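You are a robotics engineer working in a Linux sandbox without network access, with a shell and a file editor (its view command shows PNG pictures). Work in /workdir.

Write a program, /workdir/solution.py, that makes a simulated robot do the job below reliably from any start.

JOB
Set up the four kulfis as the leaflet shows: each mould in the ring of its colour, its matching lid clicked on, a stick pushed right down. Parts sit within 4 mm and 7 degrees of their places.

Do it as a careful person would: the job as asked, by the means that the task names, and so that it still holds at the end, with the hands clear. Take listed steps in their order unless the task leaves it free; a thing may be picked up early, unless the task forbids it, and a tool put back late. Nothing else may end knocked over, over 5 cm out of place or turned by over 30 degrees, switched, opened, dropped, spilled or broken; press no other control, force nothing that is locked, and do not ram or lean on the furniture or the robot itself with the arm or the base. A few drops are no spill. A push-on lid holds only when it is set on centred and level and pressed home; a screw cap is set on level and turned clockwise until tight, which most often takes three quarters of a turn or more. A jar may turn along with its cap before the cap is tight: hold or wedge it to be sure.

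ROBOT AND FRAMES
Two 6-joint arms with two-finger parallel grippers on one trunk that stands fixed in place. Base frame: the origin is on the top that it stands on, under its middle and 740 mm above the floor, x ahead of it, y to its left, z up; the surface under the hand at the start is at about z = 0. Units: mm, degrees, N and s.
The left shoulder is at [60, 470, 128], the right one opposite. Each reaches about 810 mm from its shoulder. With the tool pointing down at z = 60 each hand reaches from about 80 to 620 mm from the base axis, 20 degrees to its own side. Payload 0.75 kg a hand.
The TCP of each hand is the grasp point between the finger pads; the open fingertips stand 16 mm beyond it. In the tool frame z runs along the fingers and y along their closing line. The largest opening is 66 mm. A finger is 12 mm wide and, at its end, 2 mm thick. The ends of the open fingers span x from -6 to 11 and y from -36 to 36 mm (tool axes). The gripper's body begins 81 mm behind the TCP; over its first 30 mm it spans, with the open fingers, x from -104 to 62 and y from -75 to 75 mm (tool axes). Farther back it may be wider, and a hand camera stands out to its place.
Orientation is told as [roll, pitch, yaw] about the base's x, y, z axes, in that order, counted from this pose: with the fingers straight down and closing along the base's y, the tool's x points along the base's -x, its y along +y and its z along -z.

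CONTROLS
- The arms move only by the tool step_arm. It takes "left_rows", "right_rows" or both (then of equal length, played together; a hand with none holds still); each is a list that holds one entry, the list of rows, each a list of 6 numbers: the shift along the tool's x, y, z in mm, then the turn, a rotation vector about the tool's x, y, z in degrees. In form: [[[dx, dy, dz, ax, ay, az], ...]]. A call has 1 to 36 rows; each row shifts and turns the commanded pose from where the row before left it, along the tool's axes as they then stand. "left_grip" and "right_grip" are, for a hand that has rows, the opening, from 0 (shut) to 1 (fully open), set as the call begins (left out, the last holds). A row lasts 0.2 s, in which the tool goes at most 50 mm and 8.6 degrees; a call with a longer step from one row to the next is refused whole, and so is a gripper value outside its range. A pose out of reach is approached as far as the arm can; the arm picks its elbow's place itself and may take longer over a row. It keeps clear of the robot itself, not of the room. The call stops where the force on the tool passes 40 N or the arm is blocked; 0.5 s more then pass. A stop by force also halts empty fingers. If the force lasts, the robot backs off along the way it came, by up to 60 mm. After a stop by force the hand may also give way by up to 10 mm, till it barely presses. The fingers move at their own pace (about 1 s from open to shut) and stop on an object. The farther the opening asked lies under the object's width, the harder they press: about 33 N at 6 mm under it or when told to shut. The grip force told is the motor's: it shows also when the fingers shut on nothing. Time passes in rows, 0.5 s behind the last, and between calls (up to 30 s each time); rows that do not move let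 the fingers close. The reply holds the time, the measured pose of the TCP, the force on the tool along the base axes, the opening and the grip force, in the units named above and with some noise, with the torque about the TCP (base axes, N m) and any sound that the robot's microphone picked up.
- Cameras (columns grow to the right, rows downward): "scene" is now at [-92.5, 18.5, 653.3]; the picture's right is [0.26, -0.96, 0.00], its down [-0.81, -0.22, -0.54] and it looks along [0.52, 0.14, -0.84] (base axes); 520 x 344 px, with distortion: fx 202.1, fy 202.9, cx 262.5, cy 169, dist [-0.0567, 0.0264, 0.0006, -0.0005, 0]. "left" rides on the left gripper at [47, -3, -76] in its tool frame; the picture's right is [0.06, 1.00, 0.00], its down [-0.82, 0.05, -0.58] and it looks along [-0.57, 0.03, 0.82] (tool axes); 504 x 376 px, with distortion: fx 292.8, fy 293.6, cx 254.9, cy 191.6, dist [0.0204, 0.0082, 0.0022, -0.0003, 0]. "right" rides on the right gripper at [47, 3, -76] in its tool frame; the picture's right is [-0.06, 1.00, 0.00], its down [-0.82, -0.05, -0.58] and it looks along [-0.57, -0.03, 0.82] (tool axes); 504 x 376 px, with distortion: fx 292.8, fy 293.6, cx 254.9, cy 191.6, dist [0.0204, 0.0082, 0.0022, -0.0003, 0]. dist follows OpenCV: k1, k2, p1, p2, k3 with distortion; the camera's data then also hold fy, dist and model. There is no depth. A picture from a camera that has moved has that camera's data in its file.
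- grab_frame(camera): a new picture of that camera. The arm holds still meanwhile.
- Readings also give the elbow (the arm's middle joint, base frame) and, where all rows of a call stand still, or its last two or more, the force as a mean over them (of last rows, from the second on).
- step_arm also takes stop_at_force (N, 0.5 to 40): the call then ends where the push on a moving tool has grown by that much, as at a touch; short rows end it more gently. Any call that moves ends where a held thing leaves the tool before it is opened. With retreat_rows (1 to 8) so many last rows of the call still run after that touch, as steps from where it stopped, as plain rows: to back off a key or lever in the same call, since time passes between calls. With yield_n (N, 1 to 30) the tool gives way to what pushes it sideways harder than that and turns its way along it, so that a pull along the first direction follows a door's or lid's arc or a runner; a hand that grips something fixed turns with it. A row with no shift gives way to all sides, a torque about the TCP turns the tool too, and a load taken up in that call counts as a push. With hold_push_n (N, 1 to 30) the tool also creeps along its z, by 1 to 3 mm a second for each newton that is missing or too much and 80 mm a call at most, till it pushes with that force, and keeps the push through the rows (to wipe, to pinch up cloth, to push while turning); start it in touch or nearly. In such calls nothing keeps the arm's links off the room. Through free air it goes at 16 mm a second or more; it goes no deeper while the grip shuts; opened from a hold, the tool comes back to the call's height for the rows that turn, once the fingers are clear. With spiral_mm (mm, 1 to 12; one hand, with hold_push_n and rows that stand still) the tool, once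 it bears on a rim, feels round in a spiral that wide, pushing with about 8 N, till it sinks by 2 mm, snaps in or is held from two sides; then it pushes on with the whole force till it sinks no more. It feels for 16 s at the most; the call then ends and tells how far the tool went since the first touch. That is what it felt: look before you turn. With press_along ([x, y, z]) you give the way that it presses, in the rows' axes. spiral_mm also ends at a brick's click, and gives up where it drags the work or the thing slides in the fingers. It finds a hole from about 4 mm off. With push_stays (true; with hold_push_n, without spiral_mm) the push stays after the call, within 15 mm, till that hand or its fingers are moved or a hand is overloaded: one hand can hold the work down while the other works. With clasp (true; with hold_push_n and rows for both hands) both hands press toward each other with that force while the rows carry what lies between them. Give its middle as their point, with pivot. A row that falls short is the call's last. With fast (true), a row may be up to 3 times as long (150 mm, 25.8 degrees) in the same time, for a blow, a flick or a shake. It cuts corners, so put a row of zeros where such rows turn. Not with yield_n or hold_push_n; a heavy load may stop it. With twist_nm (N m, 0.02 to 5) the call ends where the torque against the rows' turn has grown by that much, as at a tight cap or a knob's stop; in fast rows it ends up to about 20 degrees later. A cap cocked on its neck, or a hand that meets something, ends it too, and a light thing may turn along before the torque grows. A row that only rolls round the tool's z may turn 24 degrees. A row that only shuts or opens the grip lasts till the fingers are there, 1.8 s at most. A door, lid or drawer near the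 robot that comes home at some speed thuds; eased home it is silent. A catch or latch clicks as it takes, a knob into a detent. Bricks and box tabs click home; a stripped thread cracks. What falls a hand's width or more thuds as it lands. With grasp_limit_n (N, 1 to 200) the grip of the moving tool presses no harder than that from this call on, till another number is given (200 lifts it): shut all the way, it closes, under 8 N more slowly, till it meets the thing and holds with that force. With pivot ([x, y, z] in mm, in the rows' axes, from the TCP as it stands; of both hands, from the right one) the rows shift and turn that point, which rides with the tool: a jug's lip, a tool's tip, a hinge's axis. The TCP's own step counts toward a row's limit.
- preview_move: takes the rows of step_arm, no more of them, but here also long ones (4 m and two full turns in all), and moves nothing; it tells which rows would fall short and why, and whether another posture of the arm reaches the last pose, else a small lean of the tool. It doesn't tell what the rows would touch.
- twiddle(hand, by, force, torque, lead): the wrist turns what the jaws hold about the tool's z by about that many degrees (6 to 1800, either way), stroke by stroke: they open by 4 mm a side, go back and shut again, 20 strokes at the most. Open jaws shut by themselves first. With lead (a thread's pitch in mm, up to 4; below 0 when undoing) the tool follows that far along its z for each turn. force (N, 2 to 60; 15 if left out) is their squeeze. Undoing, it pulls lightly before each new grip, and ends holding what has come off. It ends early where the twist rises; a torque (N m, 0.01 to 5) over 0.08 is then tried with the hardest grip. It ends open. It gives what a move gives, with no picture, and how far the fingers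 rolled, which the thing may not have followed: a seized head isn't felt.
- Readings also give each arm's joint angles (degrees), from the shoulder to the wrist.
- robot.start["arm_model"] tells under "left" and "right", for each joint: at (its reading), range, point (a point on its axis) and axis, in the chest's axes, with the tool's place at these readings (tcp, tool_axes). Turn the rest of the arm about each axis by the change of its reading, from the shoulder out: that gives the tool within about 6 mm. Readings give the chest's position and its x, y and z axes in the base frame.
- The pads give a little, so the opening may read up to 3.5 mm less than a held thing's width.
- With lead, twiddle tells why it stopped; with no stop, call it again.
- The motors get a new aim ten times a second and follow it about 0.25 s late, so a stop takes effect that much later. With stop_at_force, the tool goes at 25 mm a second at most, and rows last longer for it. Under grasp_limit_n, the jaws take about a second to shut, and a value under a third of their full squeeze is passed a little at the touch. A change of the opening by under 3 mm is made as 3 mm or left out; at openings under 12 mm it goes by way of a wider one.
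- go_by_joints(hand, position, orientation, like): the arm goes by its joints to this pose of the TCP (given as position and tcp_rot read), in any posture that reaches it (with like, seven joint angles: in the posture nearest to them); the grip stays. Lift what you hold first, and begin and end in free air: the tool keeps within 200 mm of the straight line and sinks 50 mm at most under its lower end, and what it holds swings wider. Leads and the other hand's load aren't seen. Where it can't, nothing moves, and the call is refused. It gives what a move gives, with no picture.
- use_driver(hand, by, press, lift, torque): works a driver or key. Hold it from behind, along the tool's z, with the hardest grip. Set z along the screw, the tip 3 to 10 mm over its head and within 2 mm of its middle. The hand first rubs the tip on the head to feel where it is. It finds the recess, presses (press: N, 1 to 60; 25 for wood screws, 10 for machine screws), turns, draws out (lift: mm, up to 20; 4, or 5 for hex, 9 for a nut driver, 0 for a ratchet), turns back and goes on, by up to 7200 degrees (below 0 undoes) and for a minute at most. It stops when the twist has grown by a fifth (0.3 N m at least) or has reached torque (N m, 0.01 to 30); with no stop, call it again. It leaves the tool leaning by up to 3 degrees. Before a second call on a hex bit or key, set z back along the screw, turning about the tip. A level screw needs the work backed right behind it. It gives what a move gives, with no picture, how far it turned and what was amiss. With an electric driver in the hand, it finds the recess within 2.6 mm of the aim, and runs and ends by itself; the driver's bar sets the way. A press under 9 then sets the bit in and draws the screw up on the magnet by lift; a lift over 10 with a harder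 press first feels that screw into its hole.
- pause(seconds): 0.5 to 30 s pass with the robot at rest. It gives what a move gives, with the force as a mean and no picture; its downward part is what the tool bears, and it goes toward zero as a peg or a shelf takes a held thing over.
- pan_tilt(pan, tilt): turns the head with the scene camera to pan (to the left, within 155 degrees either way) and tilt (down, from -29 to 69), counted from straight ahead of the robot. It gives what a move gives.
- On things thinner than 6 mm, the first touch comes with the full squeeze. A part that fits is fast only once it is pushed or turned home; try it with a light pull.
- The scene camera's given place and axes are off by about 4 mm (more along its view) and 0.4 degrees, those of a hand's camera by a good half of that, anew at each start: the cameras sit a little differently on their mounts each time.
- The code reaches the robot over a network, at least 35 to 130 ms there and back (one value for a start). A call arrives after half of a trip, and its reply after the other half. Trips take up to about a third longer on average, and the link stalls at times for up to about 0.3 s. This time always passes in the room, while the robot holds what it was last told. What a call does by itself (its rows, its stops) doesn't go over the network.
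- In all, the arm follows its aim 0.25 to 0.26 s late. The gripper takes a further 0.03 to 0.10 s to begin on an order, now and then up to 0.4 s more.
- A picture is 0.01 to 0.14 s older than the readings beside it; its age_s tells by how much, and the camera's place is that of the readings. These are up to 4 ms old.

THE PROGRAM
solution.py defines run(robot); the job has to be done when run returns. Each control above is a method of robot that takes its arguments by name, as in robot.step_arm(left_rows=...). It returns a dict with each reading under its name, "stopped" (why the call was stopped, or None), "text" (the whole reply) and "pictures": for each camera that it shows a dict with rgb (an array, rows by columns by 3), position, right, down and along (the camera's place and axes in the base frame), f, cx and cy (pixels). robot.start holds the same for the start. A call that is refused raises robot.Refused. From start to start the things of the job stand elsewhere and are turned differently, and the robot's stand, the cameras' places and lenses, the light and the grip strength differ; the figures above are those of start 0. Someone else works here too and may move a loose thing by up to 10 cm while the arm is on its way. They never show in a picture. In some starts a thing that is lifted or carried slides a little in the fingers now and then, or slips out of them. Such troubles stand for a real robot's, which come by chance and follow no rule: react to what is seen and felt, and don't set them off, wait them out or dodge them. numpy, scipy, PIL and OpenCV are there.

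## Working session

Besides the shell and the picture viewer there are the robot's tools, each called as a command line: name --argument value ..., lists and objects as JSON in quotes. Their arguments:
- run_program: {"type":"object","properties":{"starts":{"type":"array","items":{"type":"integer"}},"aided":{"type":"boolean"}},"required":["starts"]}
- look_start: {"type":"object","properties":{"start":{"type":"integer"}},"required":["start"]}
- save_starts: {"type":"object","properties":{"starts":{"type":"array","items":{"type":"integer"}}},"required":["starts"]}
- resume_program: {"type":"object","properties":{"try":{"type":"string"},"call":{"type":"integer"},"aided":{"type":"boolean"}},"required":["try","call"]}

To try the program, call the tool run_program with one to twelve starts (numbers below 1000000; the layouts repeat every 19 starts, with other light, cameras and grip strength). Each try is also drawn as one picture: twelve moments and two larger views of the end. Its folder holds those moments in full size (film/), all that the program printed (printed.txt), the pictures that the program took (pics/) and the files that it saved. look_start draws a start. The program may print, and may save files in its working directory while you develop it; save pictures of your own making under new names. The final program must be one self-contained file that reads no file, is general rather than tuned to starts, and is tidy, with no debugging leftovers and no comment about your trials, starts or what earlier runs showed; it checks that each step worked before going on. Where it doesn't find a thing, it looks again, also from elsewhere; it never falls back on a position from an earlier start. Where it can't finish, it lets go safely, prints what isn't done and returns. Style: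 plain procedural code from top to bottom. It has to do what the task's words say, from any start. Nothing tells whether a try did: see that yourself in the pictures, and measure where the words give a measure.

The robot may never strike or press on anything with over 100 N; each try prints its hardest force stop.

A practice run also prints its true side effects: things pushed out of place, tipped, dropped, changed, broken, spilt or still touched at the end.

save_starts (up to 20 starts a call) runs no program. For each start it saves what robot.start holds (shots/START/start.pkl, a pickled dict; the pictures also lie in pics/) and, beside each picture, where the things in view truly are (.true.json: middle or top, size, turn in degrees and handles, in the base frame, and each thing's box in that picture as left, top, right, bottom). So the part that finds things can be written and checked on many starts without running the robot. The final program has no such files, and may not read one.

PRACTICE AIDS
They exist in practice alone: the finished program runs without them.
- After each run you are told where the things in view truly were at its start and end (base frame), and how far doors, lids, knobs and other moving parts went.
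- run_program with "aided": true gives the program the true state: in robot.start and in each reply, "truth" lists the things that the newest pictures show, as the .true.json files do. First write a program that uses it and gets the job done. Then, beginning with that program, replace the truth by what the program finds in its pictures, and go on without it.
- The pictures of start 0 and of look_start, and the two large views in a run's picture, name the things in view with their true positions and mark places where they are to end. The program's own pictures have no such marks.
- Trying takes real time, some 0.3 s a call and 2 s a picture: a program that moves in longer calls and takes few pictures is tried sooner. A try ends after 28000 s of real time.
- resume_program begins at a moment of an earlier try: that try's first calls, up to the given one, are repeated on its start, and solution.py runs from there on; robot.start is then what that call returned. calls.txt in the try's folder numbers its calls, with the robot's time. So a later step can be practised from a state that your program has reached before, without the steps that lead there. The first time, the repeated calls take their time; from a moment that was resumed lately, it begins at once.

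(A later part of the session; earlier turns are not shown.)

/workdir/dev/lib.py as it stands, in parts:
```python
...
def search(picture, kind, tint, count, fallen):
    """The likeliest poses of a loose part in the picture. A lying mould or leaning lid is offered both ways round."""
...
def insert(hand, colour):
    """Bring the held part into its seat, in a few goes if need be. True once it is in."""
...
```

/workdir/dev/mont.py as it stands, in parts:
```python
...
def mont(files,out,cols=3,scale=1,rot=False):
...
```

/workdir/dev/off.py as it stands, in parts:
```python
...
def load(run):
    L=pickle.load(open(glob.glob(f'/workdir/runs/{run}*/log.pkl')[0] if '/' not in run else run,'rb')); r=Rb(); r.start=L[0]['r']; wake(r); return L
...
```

run_program --starts '[76,77,78,79,80,81,82,83,84,85,86,87]' --aided false

```text
start 76: the program ran to its end; ended at 977 s after 538 calls; force stops 0; side effects: none; picture: runs/033_start76/film.png
truly, at the start (base frame, mm): kulfi stand middle [381.0, 124.0, 25.0], turned 45.0 degrees; mango mould middle [264.0, 530.0, 19.0], turned 51.0 degrees; bamboo stick middle [490.0, -95.0, 67.0], turned -90.0 degrees; pistachio mould middle [362.0, 429.0, 49.0], turned 84.0 degrees; bamboo stick middle [490.0, -135.0, 67.0], turned -90.0 degrees; rose mould middle [261.0, 285.0, 19.0], turned -51.0 degrees; bamboo stick middle [490.0, -175.0, 67.0], turned -90.0 degrees; chocolate mould middle [449.0, 475.0, 49.0], turned 39.0 degrees; bamboo stick middle [490.0, -215.0, 67.0], turned -90.0 degrees; yellow mould lid middle [291.0, -261.0, 16.0], turned 31.0 degrees; green mould lid middle [447.0, -90.0, 20.0], turned -2.0 degrees; pink mould lid middle [330.0, -72.0, 20.0], turned 69.0 degrees; brown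 mould lid middle [431.0, -193.0, 20.0], turned 161.0 degrees; stick board middle [395.0, -155.0, 17.0], turned -90.0 degrees; kulfi leaflet middle [635.0, 186.0, 133.0], turned -91.0 degrees; mould board middle [391.0, 406.0, 5.0], turned -91.0 degrees
truly, at the end (base frame, mm): kulfi stand middle [381.0, 124.0, 25.0], turned 45.0 degrees; mango mould middle [306.0, 45.0, 47.0], turned 145.0 degrees; pistachio mould middle [355.0, 98.0, 47.0], turned 9.0 degrees; rose mould middle [405.0, 148.0, 47.0], turned -97.0 degrees; bamboo stick middle [355.0, 99.0, 77.0], turned -46.0 degrees; chocolate mould middle [458.0, 201.0, 47.0], turned 32.0 degrees; bamboo stick middle [306.0, 45.0, 77.0], turned -41.0 degrees; yellow mould lid middle [306.0, 45.0, 90.0], turned 115.0 degrees; green mould lid middle [355.0, 98.0, 90.0], turned 50.0 degrees; pink mould lid middle [405.0, 148.0, 90.0], turned 68.0 degrees; brown mould lid middle [458.0, 201.0, 90.0], turned -96.0 degrees; yellow t-shirt middle [333.0, -491.0, 32.0], its own corners (two of the hem, then the upper outer ends) [[254.0, -495.0, 1.0], [326.0, -487.0, 1.0], [382.0, -589.0, 1.0], [278.0, -414.0, 1.0]], the middle of its top edge [417.0, -514.0, 5.0], 21% lying open; mould board middle [391.0, 406.0, 5.0], turned -91.0 degrees; blue napkin middle [342.0, 718.0, 25.0], its own corners [[300.0, 726.0, 1.0], [338.0, 828.0, 1.0], [292.0, 737.0, 49.0], [407.0, 594.0, 3.0]], 21% lying open
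All four kulfis are set up.

start 77: the program ran to its end; ended at 941 s after 519 calls; force stops 0; side effects: none; picture: runs/033_start77/film.png
truly, at the start (base frame, mm): kulfi stand middle [381.0, 185.0, 25.0], turned 130.0 degrees; mango mould middle [394.0, 509.0, 49.0], turned -51.0 degrees; bamboo stick middle [490.0, -45.0, 67.0], turned -90.0 degrees; pistachio mould middle [465.0, 421.0, 49.0], turned -61.0 degrees; bamboo stick middle [490.0, -85.0, 67.0], turned -90.0 degrees; rose mould middle [314.0, 490.0, 49.0], turned 137.0 degrees; bamboo stick middle [490.0, -125.0, 67.0], turned -90.0 degrees; chocolate mould middle [477.0, 564.0, 49.0], turned -163.0 degrees; bamboo stick middle [490.0, -165.0, 67.0], turned -90.0 degrees; yellow mould lid middle [305.0, -195.0, 20.0], turned -69.0 degrees; green mould lid middle [413.0, -6.0, 19.0], turned -137.0 degrees; pink mould lid middle [316.0, -58.0, 20.0], turned -90.0 degrees; brown mould lid middle [404.0, -152.0, 20.0], turned -90.0 degrees; stick board middle [395.0, -105.0, 17.0], turned -90.0 degrees; kulfi leaflet middle [630.0, 180.0, 133.0], turned -90.0 degrees; mould board middle [393.0, 488.0, 5.0], turned -97.0 degrees
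truly, at the end (base frame, mm): kulfi stand middle [381.0, 185.0, 25.0], turned 130.0 degrees; mango mould middle [449.0, 102.0, 47.0], turned -95.0 degrees; pistachio mould middle [405.0, 157.0, 47.0], turned -98.0 degrees; rose mould middle [357.0, 212.0, 47.0], turned 94.0 degrees; bamboo stick middle [405.0, 157.0, 77.0], turned -11.0 degrees; chocolate mould middle [313.0, 268.0, 47.0], turned 145.0 degrees; bamboo stick middle [449.0, 103.0, 77.0], turned 30.0 degrees; yellow mould lid middle [449.0, 102.0, 90.0], turned -164.0 degrees; green mould lid middle [405.0, 157.0, 90.0], turned 165.0 degrees; pink mould lid middle [357.0, 212.0, 90.0], turned -63.0 degrees; brown mould lid middle [313.0, 268.0, 90.0], turned -109.0 degrees; yellow t-shirt middle [333.0, -441.0, 32.0], its own corners (two of the hem, then the upper outer ends) [[254.0, -445.0, 1.0], [326.0, -437.0, 1.0], [382.0, -539.0, 1.0], [278.0, -364.0, 1.0]], the middle of its top edge [417.0, -464.0, 5.0], 21% lying open; mould board middle [393.0, 488.0, 5.0], turned -97.0 degrees; blue napkin middle [342.0, 768.0, 25.0], its own corners [[300.0, 776.0, 1.0], [338.0, 878.0, 1.0], [292.0, 787.0, 49.0], [407.0, 644.0, 3.0]], 21% lying open
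All four kulfis are set up.

start 78: the program ran to its end; ended at 914 s after 534 calls; force stops 0; side effects: none; picture: runs/033_start78/film.png
truly, at the start (base frame, mm): kulfi stand middle [311.0, 88.0, 25.0], turned -33.0 degrees; mango mould middle [273.0, 505.0, 20.0], turned -161.0 degrees; bamboo stick middle [440.0, -145.0, 67.0], turned -90.0 degrees; pistachio mould middle [348.0, 316.0, 49.0], turned -149.0 degrees; bamboo stick middle [440.0, -185.0, 67.0], turned -90.0 degrees; rose mould middle [263.0, 350.0, 49.0], turned 117.0 degrees; bamboo stick middle [440.0, -225.0, 67.0], turned -90.0 degrees; chocolate mould middle [364.0, 396.0, 49.0], turned -172.0 degrees; bamboo stick middle [440.0, -265.0, 67.0], turned -90.0 degrees; yellow mould lid middle [266.0, -252.0, 20.0], turned -90.0 degrees; green mould lid middle [337.0, -143.0, 20.0], turned -178.0 degrees; pink mould lid middle [266.0, -158.0, 20.0], turned -90.0 degrees; brown mould lid middle [381.0, -308.0, 18.0], turned 30.0 degrees; stick board middle [345.0, -205.0, 17.0], turned -90.0 degrees; kulfi leaflet middle [591.0, 63.0, 133.0], turned -91.0 degrees; mould board middle [332.0, 375.0, 5.0], turned -86.0 degrees
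truly, at the end (base frame, mm): kulfi stand middle [310.0, 88.0, 25.0], turned -33.0 degrees; mango mould middle [218.0, 147.0, 47.0], turned -38.0 degrees; pistachio mould middle [280.0, 108.0, 47.0], turned -61.0 degrees; rose mould middle [342.0, 69.0, 47.0], turned 86.0 degrees; bamboo stick middle [342.0, 70.0, 77.0], turned -48.0 degrees; chocolate mould middle [403.0, 30.0, 47.0], turned 155.0 degrees; bamboo stick middle [403.0, 31.0, 77.0], turned -54.0 degrees; yellow mould lid middle [218.0, 147.0, 90.0], turned 8.0 degrees; green mould lid middle [280.0, 108.0, 90.0], turned -132.0 degrees; pink mould lid middle [342.0, 69.0, 90.0], turned -87.0 degrees; brown mould lid middle [403.0, 30.0, 90.0], turned 108.0 degrees; yellow t-shirt middle [283.0, -541.0, 32.0], its own corners (two of the hem, then the upper outer ends) [[204.0, -545.0, 1.0], [276.0, -537.0, 1.0], [332.0, -639.0, 1.0], [228.0, -464.0, 1.0]], the middle of its top edge [367.0, -564.0, 5.0], 21% lying open; mould board middle [332.0, 375.0, 5.0], turned -86.0 degrees; blue napkin middle [291.0, 667.0, 25.0], its own corners [[250.0, 676.0, 1.0], [288.0, 778.0, 1.0], [243.0, 687.0, 49.0], [348.0, 536.0, 3.0]], 21% lying open; stick board middle [344.0, -206.0, 17.0], turned -90.0 degrees
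All four kulfis are set up.

start 79: the program ran to its end; ended at 1044 s after 571 calls; force stops 0; side effects: none; picture: runs/033_start79/film.png
truly, at the start (base frame, mm): kulfi stand middle [304.0, 139.0, 25.0], turned 3.0 degrees; mango mould middle [344.0, 327.0, 49.0], turned 17.0 degrees; bamboo stick middle [440.0, -145.0, 67.0], turned -90.0 degrees; pistachio mould middle [410.0, 285.0, 49.0], turned 4.0 degrees; bamboo stick middle [440.0, -185.0, 67.0], turned -90.0 degrees; rose mould middle [215.0, 305.0, 19.0], turned 93.0 degrees; bamboo stick middle [440.0, -225.0, 67.0], turned -90.0 degrees; chocolate mould middle [364.0, 491.0, 19.0], turned 12.0 degrees; bamboo stick middle [440.0, -265.0, 67.0], turned -90.0 degrees; yellow mould lid middle [266.0, -252.0, 20.0], turned -90.0 degrees; green mould lid middle [354.0, -158.0, 20.0], turned -90.0 degrees; pink mould lid middle [269.0, -112.0, 20.0], turned 32.0 degrees; brown mould lid middle [338.0, -266.0, 20.0], turned -166.0 degrees; stick board middle [345.0, -205.0, 17.0], turned -90.0 degrees; kulfi leaflet middle [590.0, 92.0, 133.0], turned -89.0 degrees; mould board middle [360.0, 355.0, 5.0], turned -94.0 degrees
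truly, at the end (base frame, mm): kulfi stand middle [304.0, 139.0, 25.0], turned 3.0 degrees; mango mould middle [197.0, 133.0, 47.0], turned -7.0 degrees; bamboo stick middle [412.0, 144.0, 77.0], turned -169.0 degrees; pistachio mould middle [268.0, 139.0, 47.0], turned -17.0 degrees; bamboo stick middle [340.0, 141.0, 77.0], turned 167.0 degrees; rose mould middle [340.0, 141.0, 47.0], turned -30.0 degrees; bamboo stick middle [267.0, 139.0, 77.0], turned -21.0 degrees; chocolate mould middle [411.0, 145.0, 47.0], turned 106.0 degrees; bamboo stick middle [197.0, 133.0, 77.0], turned -34.0 degrees; yellow mould lid middle [197.0, 133.0, 90.0], turned -14.0 degrees; green mould lid middle [268.0, 139.0, 90.0], turned -33.0 degrees; pink mould lid middle [340.0, 141.0, 90.0], turned 48.0 degrees; brown mould lid middle [411.0, 145.0, 90.0], turned 165.0 degrees; yellow t-shirt middle [283.0, -541.0, 32.0], its own corners (two of the hem, then the upper outer ends) [[204.0, -545.0, 1.0], [276.0, -537.0, 1.0], [332.0, -639.0, 1.0], [228.0, -464.0, 1.0]], the middle of its top edge [367.0, -564.0, 5.0], 21% lying open; mould board middle [360.0, 355.0, 5.0], turned -94.0 degrees; blue napkin middle [292.0, 667.0, 24.0], its own corners [[250.0, 676.0, 1.0], [288.0, 778.0, 1.0], [246.0, 683.0, 49.0], [357.0, 544.0, 3.0]], 21% lying open
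All four kulfis are set up.

start 80: the program ran to its end; ended at 964 s after 553 calls; force stops 0; side effects: none; picture: runs/033_start80/film.png
truly, at the start (base frame, mm): kulfi stand middle [310.0, 95.0, 25.0], turned 111.0 degrees; mango mould middle [217.0, 487.0, 40.0], turned 58.0 degrees; bamboo stick middle [440.0, -145.0, 67.0], turned -90.0 degrees; pistachio mould middle [418.0, 364.0, 49.0], turned 151.0 degrees; bamboo stick middle [440.0, -185.0, 67.0], turned -90.0 degrees; rose mould middle [301.0, 385.0, 49.0], turned 138.0 degrees; bamboo stick middle [440.0, -225.0, 67.0], turned -90.0 degrees; chocolate mould middle [352.0, 466.0, 49.0], turned 14.0 degrees; bamboo stick middle [440.0, -265.0, 67.0], turned -90.0 degrees; yellow mould lid middle [248.0, -271.0, 20.0], turned -4.0 degrees; green mould lid middle [379.0, -136.0, 20.0], turned -132.0 degrees; pink mould lid middle [266.0, -158.0, 20.0], turned -90.0 degrees; brown mould lid middle [384.0, -260.0, 20.0], turned -95.0 degrees; stick board middle [345.0, -205.0, 17.0], turned -90.0 degrees; kulfi leaflet middle [583.0, 26.0, 133.0], turned -90.0 degrees; mould board middle [334.0, 378.0, 5.0], turned -90.0 degrees
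truly, at the end (base frame, mm): kulfi stand middle [310.0, 95.0, 25.0], turned 111.0 degrees; mango mould middle [350.0, -6.0, 47.0], turned 87.0 degrees; pistachio mould middle [324.0, 61.0, 47.0], turned 106.0 degrees; rose mould middle [297.0, 129.0, 47.0], turned 109.0 degrees; bamboo stick middle [323.0, 62.0, 77.0], turned -42.0 degrees; chocolate mould middle [272.0, 194.0, 47.0], turned -39.0 degrees; bamboo stick middle [350.0, -5.0, 77.0], turned -49.0 degrees; yellow mould lid middle [350.0, -6.0, 90.0], turned -29.0 degrees; green mould lid middle [324.0, 61.0, 90.0], turned -90.0 degrees; pink mould lid middle [297.0, 129.0, 90.0], turned -82.0 degrees; brown mould lid middle [272.0, 194.0, 90.0], turned 17.0 degrees; yellow t-shirt middle [283.0, -541.0, 32.0], its own corners (two of the hem, then the upper outer ends) [[204.0, -545.0, 1.0], [276.0, -537.0, 1.0], [332.0, -639.0, 1.0], [228.0, -464.0, 1.0]], the middle of its top edge [367.0, -564.0, 5.0], 21% lying open; mould board middle [334.0, 378.0, 5.0], turned -90.0 degrees; blue napkin middle [291.0, 668.0, 25.0], its own corners [[250.0, 676.0, 1.0], [288.0, 778.0, 1.0], [242.0, 687.0, 49.0], [357.0, 544.0, 3.0]], 21% lying open; stick board middle [345.0, -206.0, 17.0], turned -90.0 degrees
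All four kulfis are set up.

start 81: the program ran to its end; ended at 1065 s after 602 calls; force stops 0; side effects: none; picture: runs/033_start81/film.png
truly, at the start (base frame, mm): kulfi stand middle [361.0, 14.0, 25.0], turned 144.0 degrees; mango mould middle [295.0, 328.0, 49.0], turned 17.0 degrees; bamboo stick middle [490.0, -195.0, 67.0], turned -90.0 degrees; pistachio mould middle [473.0, 318.0, 49.0], turned 46.0 degrees; bamboo stick middle [490.0, -235.0, 67.0], turned -90.0 degrees; rose mould middle [254.0, 249.0, 19.0], turned 113.0 degrees; bamboo stick middle [490.0, -275.0, 67.0], turned -90.0 degrees; bamboo stick middle [490.0, -315.0, 67.0], turned -90.0 degrees; yellow mould lid middle [288.0, -355.0, 16.0], turned 75.0 degrees; green mould lid middle [392.0, -198.0, 20.0], turned 2.0 degrees; pink mould lid middle [316.0, -208.0, 20.0], turned -90.0 degrees; brown mould lid middle [435.0, -306.0, 20.0], turned -90.0 degrees; stick board middle [395.0, -255.0, 17.0], turned -90.0 degrees; kulfi leaflet middle [632.0, 93.0, 133.0], turned -91.0 degrees; mould board middle [392.0, 315.0, 5.0], turned -88.0 degrees
truly, at the end (base frame, mm): kulfi stand middle [361.0, 14.0, 25.0], turned 144.0 degrees; mango mould middle [447.0, -51.0, 47.0], turned 62.0 degrees; pistachio mould middle [390.0, -10.0, 47.0], turned 11.0 degrees; bamboo stick middle [331.0, 34.0, 77.0], turned -48.0 degrees; rose mould middle [331.0, 34.0, 47.0], turned 175.0 degrees; bamboo stick middle [448.0, -51.0, 77.0], turned -61.0 degrees; chocolate mould middle [274.0, 78.0, 47.0], turned 93.0 degrees; bamboo stick middle [390.0, -10.0, 77.0], turned -55.0 degrees; yellow mould lid middle [447.0, -51.0, 90.0], turned -37.0 degrees; green mould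 lid middle [390.0, -10.0, 90.0], turned 20.0 degrees; pink mould lid middle [331.0, 34.0, 90.0], turned -65.0 degrees; brown mould lid middle [274.0, 78.0, 90.0], turned -46.0 degrees; yellow t-shirt middle [333.0, -591.0, 32.0], its own corners (two of the hem, then the upper outer ends) [[254.0, -595.0, 1.0], [326.0, -587.0, 1.0], [382.0, -689.0, 1.0], [279.0, -514.0, 1.0]], the middle of its top edge [417.0, -614.0, 5.0], 21% lying open; blue napkin middle [341.0, 618.0, 25.0], its own corners [[300.0, 626.0, 1.0], [338.0, 728.0, 1.0], [292.0, 637.0, 49.0], [407.0, 494.0, 3.0]], 21% lying open; mould board middle [392.0, 315.0, 5.0], turned -88.0 degrees; stick board middle [395.0, -256.0, 17.0], turned -90.0 degrees
All four kulfis are set up.

start 82: the program ran to its end; ended at 929 s after 522 calls; force stops 0; side effects: none; picture: runs/033_start82/film.png
truly, at the start (base frame, mm): kulfi stand middle [363.0, -14.0, 25.0], turned 115.0 degrees; mango mould middle [343.0, 360.0, 49.0], turned -89.0 degrees; bamboo stick middle [490.0, -245.0, 67.0], turned -90.0 degrees; pistachio mould middle [425.0, 219.0, 49.0], turned -80.0 degrees; bamboo stick middle [490.0, -285.0, 67.0], turned -90.0 degrees; rose mould middle [330.0, 195.0, 49.0], turned -116.0 degrees; bamboo stick middle [490.0, -325.0, 67.0], turned -90.0 degrees; chocolate mould middle [454.0, 358.0, 49.0], turned 110.0 degrees; bamboo stick middle [490.0, -365.0, 67.0], turned -90.0 degrees; yellow mould lid middle [322.0, -410.0, 17.0], turned -16.0 degrees; green mould lid middle [414.0, -242.0, 20.0], turned -77.0 degrees; pink mould lid middle [316.0, -258.0, 20.0], turned -90.0 degrees; brown mould lid middle [438.0, -384.0, 20.0], turned 1.0 degrees; blue napkin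 middle [342.0, 568.0, 25.0], its own corners [[300.0, 576.0, 1.0], [338.0, 678.0, 1.0], [292.0, 587.0, 49.0], [407.0, 444.0, 3.0]], 21% lying open; mould board middle [397.0, 271.0, 5.0], turned -94.0 degrees; stick board middle [395.0, -305.0, 17.0], turned -90.0 degrees
truly, at the end (base frame, mm): kulfi stand middle [363.0, -14.0, 25.0], turned 115.0 degrees; mango mould middle [410.0, -111.0, 47.0], turned -68.0 degrees; pistachio mould middle [378.0, -46.0, 47.0], turned -103.0 degrees; bamboo stick middle [348.0, 21.0, 77.0], turned -51.0 degrees; rose mould middle [348.0, 20.0, 47.0], turned -132.0 degrees; bamboo stick middle [378.0, -46.0, 77.0], turned -59.0 degrees; chocolate mould middle [317.0, 82.0, 47.0], turned 67.0 degrees; bamboo stick middle [411.0, -110.0, 77.0], turned -62.0 degrees; yellow mould lid middle [410.0, -111.0, 90.0], turned 42.0 degrees; green mould lid middle [378.0, -46.0, 90.0], turned -59.0 degrees; pink mould lid middle [348.0, 20.0, 90.0], turned -84.0 degrees; brown mould lid middle [317.0, 82.0, 90.0], turned 53.0 degrees; blue napkin middle [342.0, 568.0, 25.0], its own corners [[300.0, 576.0, 1.0], [338.0, 678.0, 1.0], [292.0, 587.0, 49.0], [407.0, 444.0, 3.0]], 21% lying open; yellow t-shirt middle [333.0, -641.0, 32.0], its own corners (two of the hem, then the upper outer ends) [[254.0, -645.0, 1.0], [326.0, -637.0, 1.0], [382.0, -739.0, 1.0], [278.0, -564.0, 1.0]], the middle of its top edge [417.0, -664.0, 5.0], 21% lying open; stick board middle [395.0, -305.0, 17.0], turned -90.0 degrees; mould board middle [397.0, 271.0, 5.0], turned -94.0 degrees
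All four kulfis are set up.

start 83: the program ran to its end; ended at 880 s after 480 calls; force stops 0; side effects: none; picture: runs/033_start83/film.png
truly, at the start (base frame, mm): kulfi stand middle [308.0, -4.0, 25.0], turned 163.0 degrees; mango mould middle [288.0, 412.0, 49.0], turned 79.0 degrees; bamboo stick middle [440.0, -145.0, 67.0], turned -90.0 degrees; pistachio mould middle [335.0, 269.0, 49.0], turned 81.0 degrees; bamboo stick middle [440.0, -185.0, 67.0], turned -90.0 degrees; rose mould middle [269.0, 330.0, 49.0], turned 92.0 degrees; bamboo stick middle [440.0, -225.0, 67.0], turned -90.0 degrees; chocolate mould middle [426.0, 397.0, 49.0], turned -67.0 degrees; bamboo stick middle [440.0, -265.0, 67.0], turned -90.0 degrees; yellow mould lid middle [266.0, -252.0, 20.0], turned -90.0 degrees; green mould lid middle [391.0, -144.0, 20.0], turned -78.0 degrees; pink mould lid middle [266.0, -158.0, 20.0], turned -90.0 degrees; brown mould lid middle [354.0, -252.0, 20.0], turned -90.0 degrees; stick board middle [345.0, -205.0, 17.0], turned -90.0 degrees; yellow t-shirt middle [283.0, -541.0, 32.0], its own corners (two of the hem, then the upper outer ends) [[204.0, -545.0, 1.0], [276.0, -537.0, 1.0], [332.0, -639.0, 1.0], [228.0, -464.0, 1.0]], the middle of its top edge [367.0, -564.0, 5.0], 21% lying open; kulfi leaflet middle [589.0, 100.0, 133.0], turned -92.0 degrees
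truly, at the end (base frame, mm): kulfi stand middle [308.0, -4.0, 25.0], turned 163.0 degrees; mango mould middle [412.0, -37.0, 47.0], turned -50.0 degrees; pistachio mould middle [344.0, -15.0, 47.0], turned 58.0 degrees; rose mould middle [274.0, 9.0, 47.0], turned 62.0 degrees; bamboo stick middle [274.0, 9.0, 77.0], turned -44.0 degrees; chocolate mould middle [204.0, 28.0, 47.0], turned -126.0 degrees; bamboo stick middle [204.0, 28.0, 77.0], turned -35.0 degrees; yellow mould lid middle [412.0, -37.0, 90.0], turned -81.0 degrees; green mould lid middle [344.0, -15.0, 90.0], turned -33.0 degrees; pink mould lid middle [274.0, 9.0, 90.0], turned -76.0 degrees; brown mould lid middle [204.0, 28.0, 90.0], turned -68.0 degrees; yellow t-shirt middle [283.0, -541.0, 32.0], its own corners (two of the hem, then the upper outer ends) [[204.0, -545.0, 1.0], [276.0, -537.0, 1.0], [332.0, -639.0, 1.0], [228.0, -464.0, 1.0]], the middle of its top edge [367.0, -564.0, 5.0], 21% lying open; mould board middle [351.0, 357.0, 5.0], turned -88.0 degrees; blue napkin middle [291.0, 668.0, 25.0], its own corners [[250.0, 676.0, 1.0], [288.0, 778.0, 1.0], [242.0, 687.0, 49.0], [357.0, 544.0, 3.0]], 21% lying open; stick board middle [345.0, -205.0, 17.0], turned -90.0 degrees
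All four kulfis are set up.

start 84: the program ran to its end; ended at 946 s after 518 calls; force stops 0; side effects: none; picture: runs/033_start84/film.png
truly, at the start (base frame, mm): kulfi stand middle [354.0, 173.0, 25.0], turned -60.0 degrees; mango mould middle [316.0, 537.0, 49.0], turned 48.0 degrees; bamboo stick middle [440.0, -45.0, 67.0], turned -90.0 degrees; pistachio mould middle [462.0, 343.0, 19.0], turned 179.0 degrees; bamboo stick middle [440.0, -85.0, 67.0], turned -90.0 degrees; rose mould middle [342.0, 400.0, 49.0], turned 35.0 degrees; bamboo stick middle [440.0, -125.0, 67.0], turned -90.0 degrees; chocolate mould middle [411.0, 479.0, 49.0], turned -120.0 degrees; bamboo stick middle [440.0, -165.0, 67.0], turned -90.0 degrees; yellow mould lid middle [242.0, -202.0, 17.0], turned -57.0 degrees; green mould lid middle [354.0, -58.0, 20.0], turned -90.0 degrees; pink mould lid middle [274.0, -53.0, 20.0], turned -5.0 degrees; brown mould lid middle [380.0, -206.0, 18.0], turned -147.0 degrees; stick board middle [345.0, -105.0, 17.0], turned -90.0 degrees; kulfi leaflet middle [582.0, 151.0, 133.0], turned -89.0 degrees; yellow t-shirt middle [283.0, -441.0, 32.0], its own corners (two of the hem, then the upper outer ends) [[204.0, -445.0, 1.0], [276.0, -437.0, 1.0], [332.0, -539.0, 1.0], [228.0, -364.0, 1.0]], the middle of its top edge [367.0, -464.0, 5.0], 21% lying open
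truly, at the end (base frame, mm): kulfi stand middle [354.0, 173.0, 25.0], turned -60.0 degrees; mango mould middle [300.0, 265.0, 47.0], turned -3.0 degrees; pistachio mould middle [335.0, 203.0, 47.0], turned 76.0 degrees; rose mould middle [371.0, 142.0, 47.0], turned 4.0 degrees; bamboo stick middle [371.0, 143.0, 77.0], turned 45.0 degrees; chocolate mould middle [408.0, 81.0, 47.0], turned -165.0 degrees; bamboo stick middle [408.0, 81.0, 77.0], turned -87.0 degrees; yellow mould lid middle [300.0, 265.0, 90.0], turned -125.0 degrees; green mould lid middle [335.0, 203.0, 90.0], turned -71.0 degrees; pink mould lid middle [371.0, 142.0, 90.0], turned 23.0 degrees; brown mould lid middle [408.0, 81.0, 90.0], turned -52.0 degrees; yellow t-shirt middle [283.0, -441.0, 32.0], its own corners (two of the hem, then the upper outer ends) [[204.0, -445.0, 1.0], [276.0, -437.0, 1.0], [332.0, -539.0, 1.0], [228.0, -364.0, 1.0]], the middle of its top edge [367.0, -464.0, 5.0], 21% lying open; mould board middle [345.0, 465.0, 5.0], turned -83.0 degrees; blue napkin middle [292.0, 768.0, 25.0], its own corners [[250.0, 776.0, 1.0], [288.0, 878.0, 1.0], [242.0, 787.0, 49.0], [357.0, 644.0, 3.0]], 21% lying open
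All four kulfis are set up.

start 85: the program ran to its end; ended at 837 s after 464 calls; force stops 0; side effects: none; picture: runs/033_start85/film.png
truly, at the start (base frame, mm): kulfi stand middle [357.0, 51.0, 25.0], turned 42.0 degrees; mango mould middle [338.0, 354.0, 49.0], turned 76.0 degrees; bamboo stick middle [490.0, -195.0, 67.0], turned -90.0 degrees; pistachio mould middle [452.0, 297.0, 49.0], turned 163.0 degrees; bamboo stick middle [490.0, -235.0, 67.0], turned -90.0 degrees; rose mould middle [345.0, 268.0, 49.0], turned 89.0 degrees; bamboo stick middle [490.0, -275.0, 67.0], turned -90.0 degrees; chocolate mould middle [398.0, 419.0, 49.0], turned -178.0 degrees; bamboo stick middle [490.0, -315.0, 67.0], turned -90.0 degrees; yellow mould lid middle [316.0, -302.0, 20.0], turned -90.0 degrees; green mould lid middle [432.0, -191.0, 20.0], turned 34.0 degrees; pink mould lid middle [327.0, -165.0, 20.0], turned 11.0 degrees; brown mould lid middle [420.0, -323.0, 20.0], turned 178.0 degrees; stick board middle [395.0, -255.0, 17.0], turned -90.0 degrees; kulfi leaflet middle [643.0, 13.0, 133.0], turned -90.0 degrees; mould board middle [368.0, 336.0, 5.0], turned -78.0 degrees
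truly, at the end (base frame, mm): kulfi stand middle [357.0, 51.0, 25.0], turned 42.0 degrees; mango mould middle [276.0, -21.0, 47.0], turned 31.0 degrees; bamboo stick middle [438.0, 123.0, 77.0], turned 24.0 degrees; pistachio mould middle [330.0, 26.0, 47.0], turned 98.0 degrees; bamboo stick middle [384.0, 76.0, 77.0], turned -43.0 degrees; rose mould middle [383.0, 75.0, 47.0], turned 36.0 degrees; bamboo stick middle [331.0, 27.0, 77.0], turned -47.0 degrees; chocolate mould middle [438.0, 123.0, 47.0], turned 145.0 degrees; bamboo stick middle [276.0, -22.0, 77.0], turned -43.0 degrees; yellow mould lid middle [276.0, -21.0, 90.0], turned -61.0 degrees; green mould lid middle [330.0, 26.0, 90.0], turned 73.0 degrees; pink mould lid middle [383.0, 75.0, 90.0], turned -10.0 degrees; brown mould lid middle [438.0, 123.0, 90.0], turned 139.0 degrees; yellow t-shirt middle [333.0, -591.0, 32.0], its own corners (two of the hem, then the upper outer ends) [[254.0, -595.0, 1.0], [326.0, -587.0, 1.0], [382.0, -689.0, 1.0], [279.0, -514.0, 1.0]], the middle of its top edge [417.0, -614.0, 5.0], 21% lying open; mould board middle [368.0, 336.0, 5.0], turned -78.0 degrees; stick board middle [393.0, -256.0, 17.0], turned -90.0 degrees
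All four kulfis are set up.

start 86: the program ran to its end; ended at 907 s after 515 calls; force stops 0; side effects: none; picture: runs/033_start86/film.png
truly, at the start (base frame, mm): kulfi stand middle [316.0, 138.0, 25.0], turned -22.0 degrees; mango mould middle [276.0, 455.0, 49.0], turned 83.0 degrees; bamboo stick middle [440.0, -145.0, 67.0], turned -90.0 degrees; pistachio mould middle [390.0, 318.0, 49.0], turned -90.0 degrees; bamboo stick middle [440.0, -185.0, 67.0], turned -90.0 degrees; rose mould middle [309.0, 314.0, 49.0], turned 37.0 degrees; bamboo stick middle [440.0, -225.0, 67.0], turned -90.0 degrees; chocolate mould middle [372.0, 435.0, 49.0], turned -169.0 degrees; bamboo stick middle [440.0, -265.0, 67.0], turned -90.0 degrees; yellow mould lid middle [266.0, -252.0, 20.0], turned -90.0 degrees; green mould lid middle [354.0, -158.0, 20.0], turned -90.0 degrees; pink mould lid middle [279.0, -137.0, 20.0], turned -72.0 degrees; brown mould lid middle [354.0, -252.0, 20.0], turned -90.0 degrees; stick board middle [345.0, -205.0, 17.0], turned -90.0 degrees; kulfi leaflet middle [588.0, 89.0, 133.0], turned -90.0 degrees; mould board middle [340.0, 365.0, 5.0], turned -90.0 degrees
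truly, at the end (base frame, mm): kulfi stand middle [316.0, 138.0, 25.0], turned -22.0 degrees; mango mould middle [217.0, 180.0, 47.0], turned 47.0 degrees; pistachio mould middle [283.0, 154.0, 47.0], turned -122.0 degrees; bamboo stick middle [217.0, 181.0, 77.0], turned -30.0 degrees; rose mould middle [350.0, 126.0, 47.0], turned 17.0 degrees; bamboo stick middle [351.0, 126.0, 77.0], turned -43.0 degrees; chocolate mould middle [417.0, 97.0, 47.0], turned 148.0 degrees; bamboo stick middle [283.0, 154.0, 77.0], turned -22.0 degrees; yellow mould lid middle [217.0, 180.0, 90.0], turned 32.0 degrees; green mould lid middle [283.0, 154.0, 90.0], turned 14.0 degrees; pink mould lid middle [350.0, 126.0, 90.0], turned -57.0 degrees; brown mould lid middle [417.0, 97.0, 90.0], turned 16.0 degrees; yellow t-shirt middle [283.0, -541.0, 32.0], its own corners (two of the hem, then the upper outer ends) [[204.0, -545.0, 1.0], [276.0, -537.0, 1.0], [332.0, -639.0, 1.0], [228.0, -464.0, 1.0]], the middle of its top edge [367.0, -564.0, 5.0], 21% lying open; mould board middle [340.0, 365.0, 5.0], turned -90.0 degrees; blue napkin middle [291.0, 668.0, 25.0], its own corners [[250.0, 676.0, 1.0], [288.0, 778.0, 1.0], [242.0, 687.0, 49.0], [357.0, 544.0, 3.0]], 21% lying open; stick board middle [345.0, -206.0, 17.0], turned -90.0 degrees
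All four kulfis are set up.

start 87: the program ran to its end; ended at 995 s after 548 calls; force stops 0; side effects: none; picture: runs/033_start87/film.png
truly, at the start (base frame, mm): kulfi stand middle [335.0, 165.0, 25.0], turned 147.0 degrees; mango mould middle [336.0, 457.0, 49.0], turned -86.0 degrees; bamboo stick middle [490.0, -95.0, 67.0], turned -90.0 degrees; pistachio mould middle [362.0, 359.0, 49.0], turned 63.0 degrees; bamboo stick middle [490.0, -135.0, 67.0], turned -90.0 degrees; rose mould middle [253.0, 378.0, 19.0], turned -90.0 degrees; bamboo stick middle [490.0, -175.0, 67.0], turned -90.0 degrees; chocolate mould middle [457.0, 501.0, 49.0], turned 24.0 degrees; bamboo stick middle [490.0, -215.0, 67.0], turned -90.0 degrees; yellow mould lid middle [308.0, -210.0, 20.0], turned -68.0 degrees; green mould lid middle [404.0, -108.0, 20.0], turned -90.0 degrees; pink mould lid middle [316.0, -108.0, 20.0], turned -90.0 degrees; brown mould lid middle [429.0, -259.0, 17.0], turned 58.0 degrees; stick board middle [395.0, -155.0, 17.0], turned -90.0 degrees; yellow t-shirt middle [333.0, -491.0, 32.0], its own corners (two of the hem, then the upper outer ends) [[254.0, -495.0, 1.0], [326.0, -487.0, 1.0], [382.0, -589.0, 1.0], [278.0, -414.0, 1.0]], the middle of its top edge [417.0, -514.0, 5.0], 21% lying open; kulfi leaflet middle [631.0, 210.0, 133.0], turned -92.0 degrees
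truly, at the end (base frame, mm): kulfi stand middle [335.0, 165.0, 25.0], turned 147.0 degrees; mango mould middle [426.0, 108.0, 47.0], turned -123.0 degrees; bamboo stick middle [243.0, 223.0, 77.0], turned 173.0 degrees; pistachio mould middle [364.0, 146.0, 47.0], turned 36.0 degrees; bamboo stick middle [304.0, 186.0, 77.0], turned 8.0 degrees; rose mould middle [304.0, 186.0, 47.0], turned 137.0 degrees; bamboo stick middle [363.0, 145.0, 77.0], turned 8.0 degrees; chocolate mould middle [244.0, 223.0, 47.0], turned -29.0 degrees; bamboo stick middle [425.0, 107.0, 77.0], turned 43.0 degrees; yellow mould lid middle [426.0, 108.0, 90.0], turned 39.0 degrees; green mould lid middle [364.0, 146.0, 90.0], turned -93.0 degrees; pink mould lid middle [304.0, 186.0, 90.0], turned -77.0 degrees; brown mould lid middle [244.0, 223.0, 90.0], turned 172.0 degrees; yellow t-shirt middle [333.0, -491.0, 32.0], its own corners (two of the hem, then the upper outer ends) [[254.0, -495.0, 1.0], [326.0, -487.0, 1.0], [382.0, -589.0, 1.0], [278.0, -414.0, 1.0]], the middle of its top edge [417.0, -514.0, 5.0], 21% lying open; mould board middle [390.0, 414.0, 5.0], turned -86.0 degrees; blue napkin middle [342.0, 718.0, 25.0], its own corners [[300.0, 726.0, 1.0], [338.0, 828.0, 1.0], [292.0, 737.0, 49.0], [407.0, 594.0, 3.0]], 21% lying open
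All four kulfis are set up.
```

```bash
cd /workdir && ls runs/033_start76 runs/033_start76/film; head -5 runs/033_start76/calls.txt; ls runs/033_start76/pics | tail -4; cat runs/033_start76/pics/$(ls runs/033_start76/pics | grep json | tail -1) | head -c 700; echo; python3 - <<'E'
import numpy as np
D={76:((381,124,45),[(306,45),(355,98),(405,148),(458,201)]),77:((381,185,130),[(449,102),(405,157),(357,212),(313,268)]),
78:((310,88,-33),[(218,147),(280,108),(342,69),(403,30)]),79:((304,139,3),[(197,133),(268,139),(340,141),(411,145)]),
80:((310,95,111),[(350,-6),(324,61),(297,129),(272,194)]),81:((361,14,144),[(447,-51),(390,-10),(331,34),(274,78)]),
82:((363,-14,115),[(410,-111),(378,-46),(348,20),(317,82)]),83:((308,-4,163),[(412,-37),(344,-15),(274,9),(204,28)]),
84:((354,173,-60),[(300,265),(335,203),(371,142),(408,81)]),85:((357,51,42),[(276,-21),(330,26),(383,75),(438,123)]),
86:((316,138,-22),[(217,180),(283,154),(350,126),(417,97)]),87:((335,165,147),[(426,108),(364,146),(304,186),(244,223)])}
for s,((x,y,a),P) in D.items():
    u=np.array([np.cos(np.radians(a)),np.sin(np.radians(a))])
    print(s,[round(float(np.linalg.norm(np.array(p)-[x,y]-u*72*(i-1.5))),1) for i,p in enumerate(P)])
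E
```

```text
runs/033_start76:
calls.txt
film
film.png
pics
printed.txt
solution.py

runs/033_start76/film:
00_0s.png
01_35s.png
02_78s.png
03_118s.png
04_169s.png
05_237s.png
06_327s.png
07_452s.png
08_622s.png
09_730s.png
10_853s.png
11_977s.png
1 2.3 s step_arm
2 4.9 s step_arm
3 6.1 s pan_tilt
4 6.1 s grab_frame
5 9.1 s step_arm
573_left.json
573_left.png
591_left.json
591_left.png
{"position": [204.6, 214.4, 228.8], "right": [0.8815, 0.2062, 0.4248], "down": [-0.3197, -0.4015, 0.8583], "along": [0.3476, -0.8924, -0.2879], "f": 292.8, "cx": 254.9, "cy": 191.6, "fy": 293.6, "dist": [0.0204, 0.0082, 0.0022, -0.0003, 0], "model": "radial", "age_s": 0.049}
76 [3.0, 0.8, 2.1, 0.9]
77 [1.4, 1.0, 1.0, 1.4]
78 [1.4, 0.4, 1.9, 2.6]
79 [0.9, 1.9, 0.1, 0.9]
80 [1.3, 1.2, 0.4, 2.0]
81 [2.0, 2.8, 1.5, 0.6]
82 [1.6, 0.7, 1.4, 1.9]
83 [1.6, 1.6, 2.5, 0.8]
84 [1.5, 1.5, 1.0, 1.5]
85 [0.8, 0.9, 0.8, 0.8]
86 [1.9, 2.5, 1.6, 1.0]
87 [1.9, 1.3, 1.6, 0.9]
```

View /workdir/runs/033_start76/film.png

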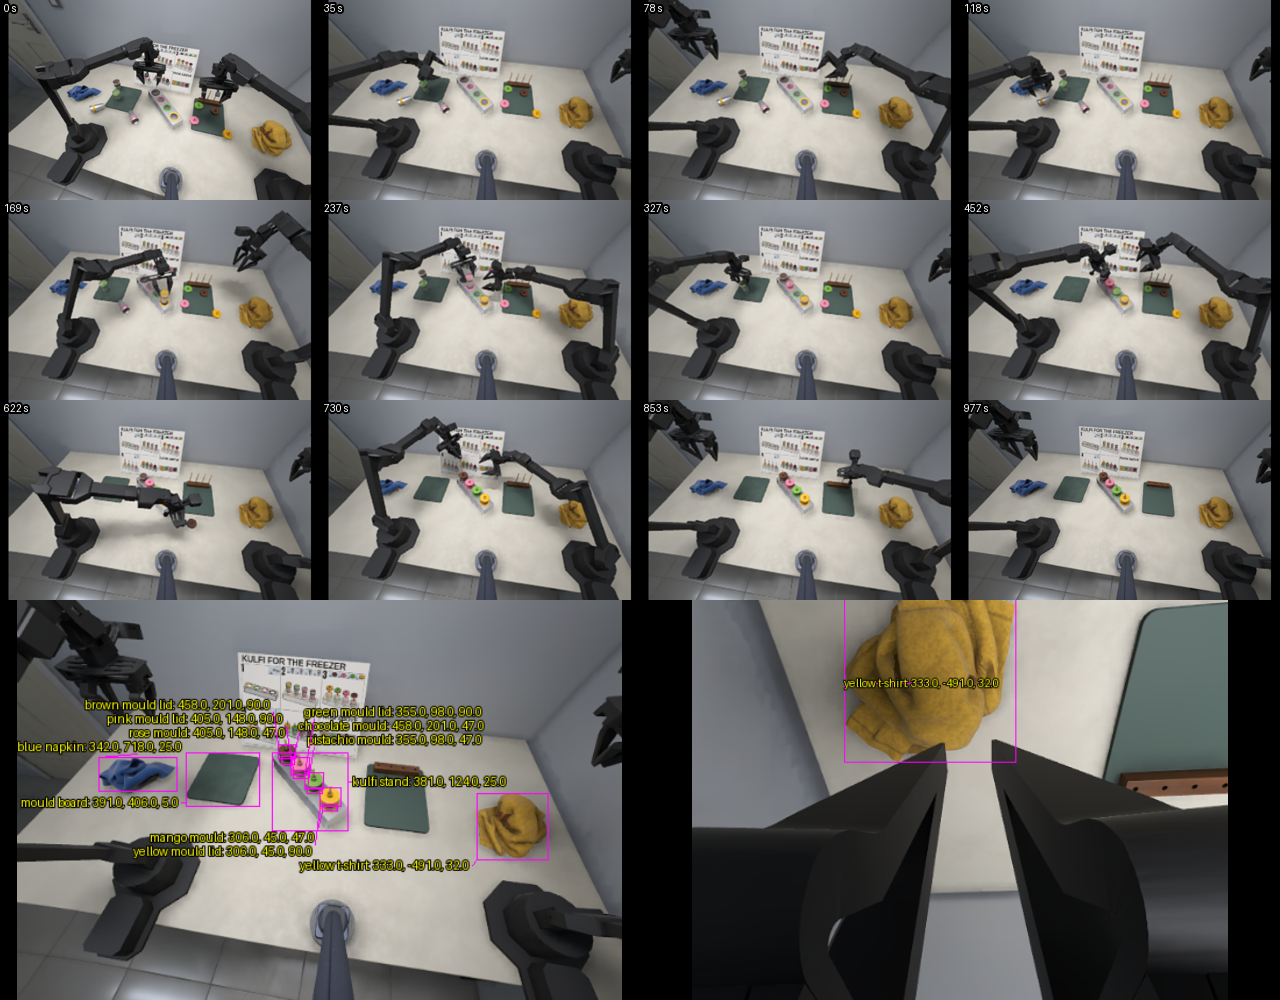

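```bash
cd /workdir && cat > dev/grasps.py <<'E'
"""From the saved pictures of an unaided run: where the hand closed in on something (pairs of pictures 32 mm apart)."""
import sys,glob,json,re,numpy as np,cv2
sys.path.insert(0,'/workdir/dev'); from mont import mont
ims=[]
for d in sorted(glob.glob(f'runs/{sys.argv[1]}_start*')):
    P=[(int(re.search(r'(\d+)_(\w+)\.json',f)[1]),re.search(r'(\d+)_(\w+)\.json',f)[2],json.load(open(f)),f) for f in sorted(glob.glob(d+'/pics/*.json')) if 'true' not in f]
    P=[p for p in P if p[1]!='scene' and p[0]>0]
    out=[]
    for a,b in zip(P,P[1:]):
        s=np.array(b[2]['position'])-a[2]['position']
        if a[1]==b[1] and 22<np.linalg.norm(s)<42 and np.dot(a[2]['along'],b[2]['along'])>0.995 and np.dot(s/np.linalg.norm(s),b[2]['along'])>0.6 and b[0]-a[0]<5:
            al,dn=np.array(b[2]['along']),np.array(b[2]['down'])
            z=0.82*al-0.58*dn; x=-0.57*al-0.82*dn
            tip=np.array(b[2]['position'])+z*(76+16+18-6)-x*44
            out.append(f"{b[0]}{b[1][0]}({tip[0]:.0f},{tip[1]:.0f},{tip[2]:.0f})")
    print(d[-2:],len(out),' '.join(out))
    im=cv2.imread(P[-1][3].replace('.json','.png'))[::-1,::-1].copy(); im=(255*(im/255)**0.8).astype(np.uint8); cv2.putText(im,d[-2:],(5,25),0,0.9,(0,255,255),2); ims.append(im)
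mont(ims,'v/a.png',4,0.8)
E
./py dev/grasps.py 033
```

```text
76 13 78l(237,545,14) 126l(247,262,20) 163l(450,474,70) 200l(364,431,75) 241l(328,-74,34) 287r(442,-81,34) 324r(290,-257,27) 363r(430,-186,33) 388l(212,-119,22) 434l(486,-102,107) 471r(484,-129,106) 519r(479,-169,113) 562r(485,-215,117)
77 12 75l(398,509,75) 114l(468,420,74) 151l(316,489,75) 184l(481,565,68) 226l(402,-155,39) 273l(314,-63,40) 320l(410,-5,35) 358r(308,-193,32) 402l(489,-48,118) 447l(489,-87,117) 491r(488,-124,103) 534r(487,-162,104)
78 15 72l(267,530,15) 112l(365,395,73) 132l(361,392,75) 171l(264,348,73) 205l(375,328,72) 225l(375,415,22) 263r(269,-255,32) 303r(340,-147,26) 347r(267,-162,26) 387r(379,-312,25) 428r(443,-150,105) 471r(442,-186,107) 511r(438,-228,106) 551r(421,-278,132) 553r(436,-270,107)
79 15 74l(354,521,15) 117l(189,302,16) 150r(321,-1,17) 187l(409,282,71) 220l(347,324,75) 258r(335,-268,23) 305l(264,-118,36) 345r(350,-153,29) 392r(321,-231,29) 434l(435,-149,114) 472r(443,-181,109) 499r(435,-223,109) 539r(430,-275,138) 541r(439,-267,106) 587r(290,-39,-2)
80 12 107l(214,492,65) 142l(421,365,73) 180l(306,387,76) 213l(357,469,69) 248r(391,-250,36) 290l(261,-158,31) 338r(382,-131,31) 382r(252,-271,29) 427r(443,-138,116) 470r(445,-179,110) 518r(444,-222,115) 565r(443,-265,111)
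81 16 76l(225,237,18) 101l(162,296,15) 128l(167,212,9) 163l(290,326,69) 195l(476,313,74) 230l(428,398,71) 249l(578,336,18) 275l(186,229,10) 314r(434,-309,27) 360r(290,-355,30) 408r(317,-213,30) 447r(396,-202,31) 488r(488,-199,110) 529r(489,-240,112) 576r(493,-278,113) 618r(495,-317,110)
82 12 73l(339,359,68) 108l(428,210,77) 144l(331,185,73) 179l(459,357,70) 213r(437,-383,27) 255r(318,-259,28) 313r(343,-273,29) 352r(321,-415,24) 399r(490,-246,110) 445r(493,-287,110) 488r(493,-328,108) 536r(493,-366,111)
83 12 71l(289,416,75) 109l(338,267,75) 147l(270,330,74) 181l(426,395,71) 214r(267,-254,27) 255r(392,-146,29) 294r(267,-157,27) 336r(357,-252,30) 375r(440,-144,111) 417r(442,-185,111) 455r(440,-224,112) 497r(443,-264,110)
84 12 83l(462,305,13) 122l(414,479,73) 158l(343,396,74) 190l(320,540,73) 226l(231,-214,36) 275l(348,-68,36) 320l(266,-65,33) 364r(377,-200,30) 411l(436,-54,117) 454l(432,-94,119) 493r(437,-115,109) 538r(438,-163,110)
85 12 72l(342,353,75) 113l(454,296,75) 148l(404,420,70) 183l(348,269,72) 214r(419,-321,28) 248r(324,-162,29) 283r(432,-190,29) 319r(317,-302,28) 359r(491,-193,112) 403r(491,-235,110) 443r(489,-275,110) 482r(489,-314,110)
86 12 80l(377,439,75) 118l(315,317,74) 154l(395,320,76) 187l(279,463,73) 218r(340,-262,24) 267r(252,-265,26) 308l(274,-142,33) 348r(344,-171,24) 392r(433,-155,99) 434r(437,-200,107) 481r(436,-239,108) 528r(431,-280,106)
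87 13 72l(227,381,17) 107r(165,-72,10) 151l(335,456,73) 189l(364,361,73) 228l(459,497,69) 262r(430,-250,27) 308l(318,-101,29) 352l(407,-103,25) 393r(304,-199,28) 437l(489,-89,105) 479r(489,-123,112) 527r(491,-164,110) 570r(492,-208,108)
```

View /workdir/v/a.png

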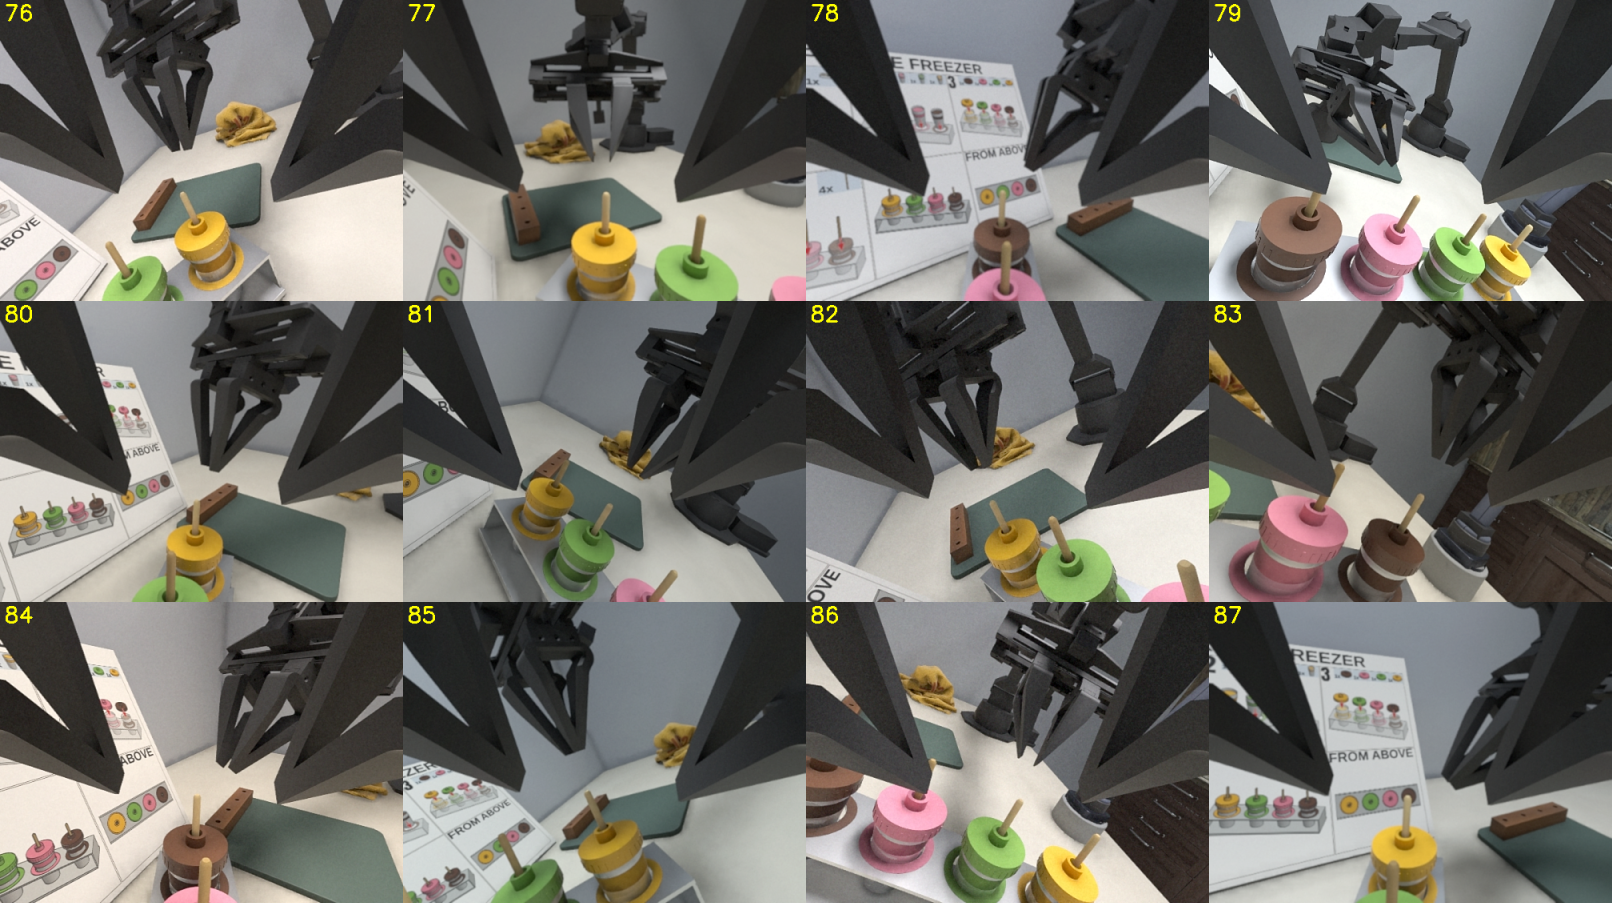

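```bash
cd /workdir && cat > dev/sheet.py <<'E'
import sys,glob,re,numpy as np,cv2
sys.path.insert(0,'/workdir/dev'); from mont import mont
ims=[]
for spec in sys.argv[2:]:
    s,a,b=map(int,spec.split(':'))
    for f in sorted(glob.glob(f'runs/{sys.argv[1]}_start{s}/pics/*.png')):
        n=int(re.search(r'(\d+)_\w+\.png',f)[1])
        if a<=n<=b:
            im=cv2.imread(f)[::-1,::-1].copy(); im=(255*(im/255)**0.8).astype(np.uint8); cv2.putText(im,f'{s}:{n}',(5,32),0,1.1,(0,255,255),3); ims.append(im)
print(len(ims)); mont(ims,'v/a.png',7,0.45)
E
./py dev/sheet.py 033 76:361:388 78:110:134 78:203:225; cp v/a.png v/b.png; ./py dev/sheet.py 033 79:539:587 81:74:130 81:228:252
```

```text
19
29
```

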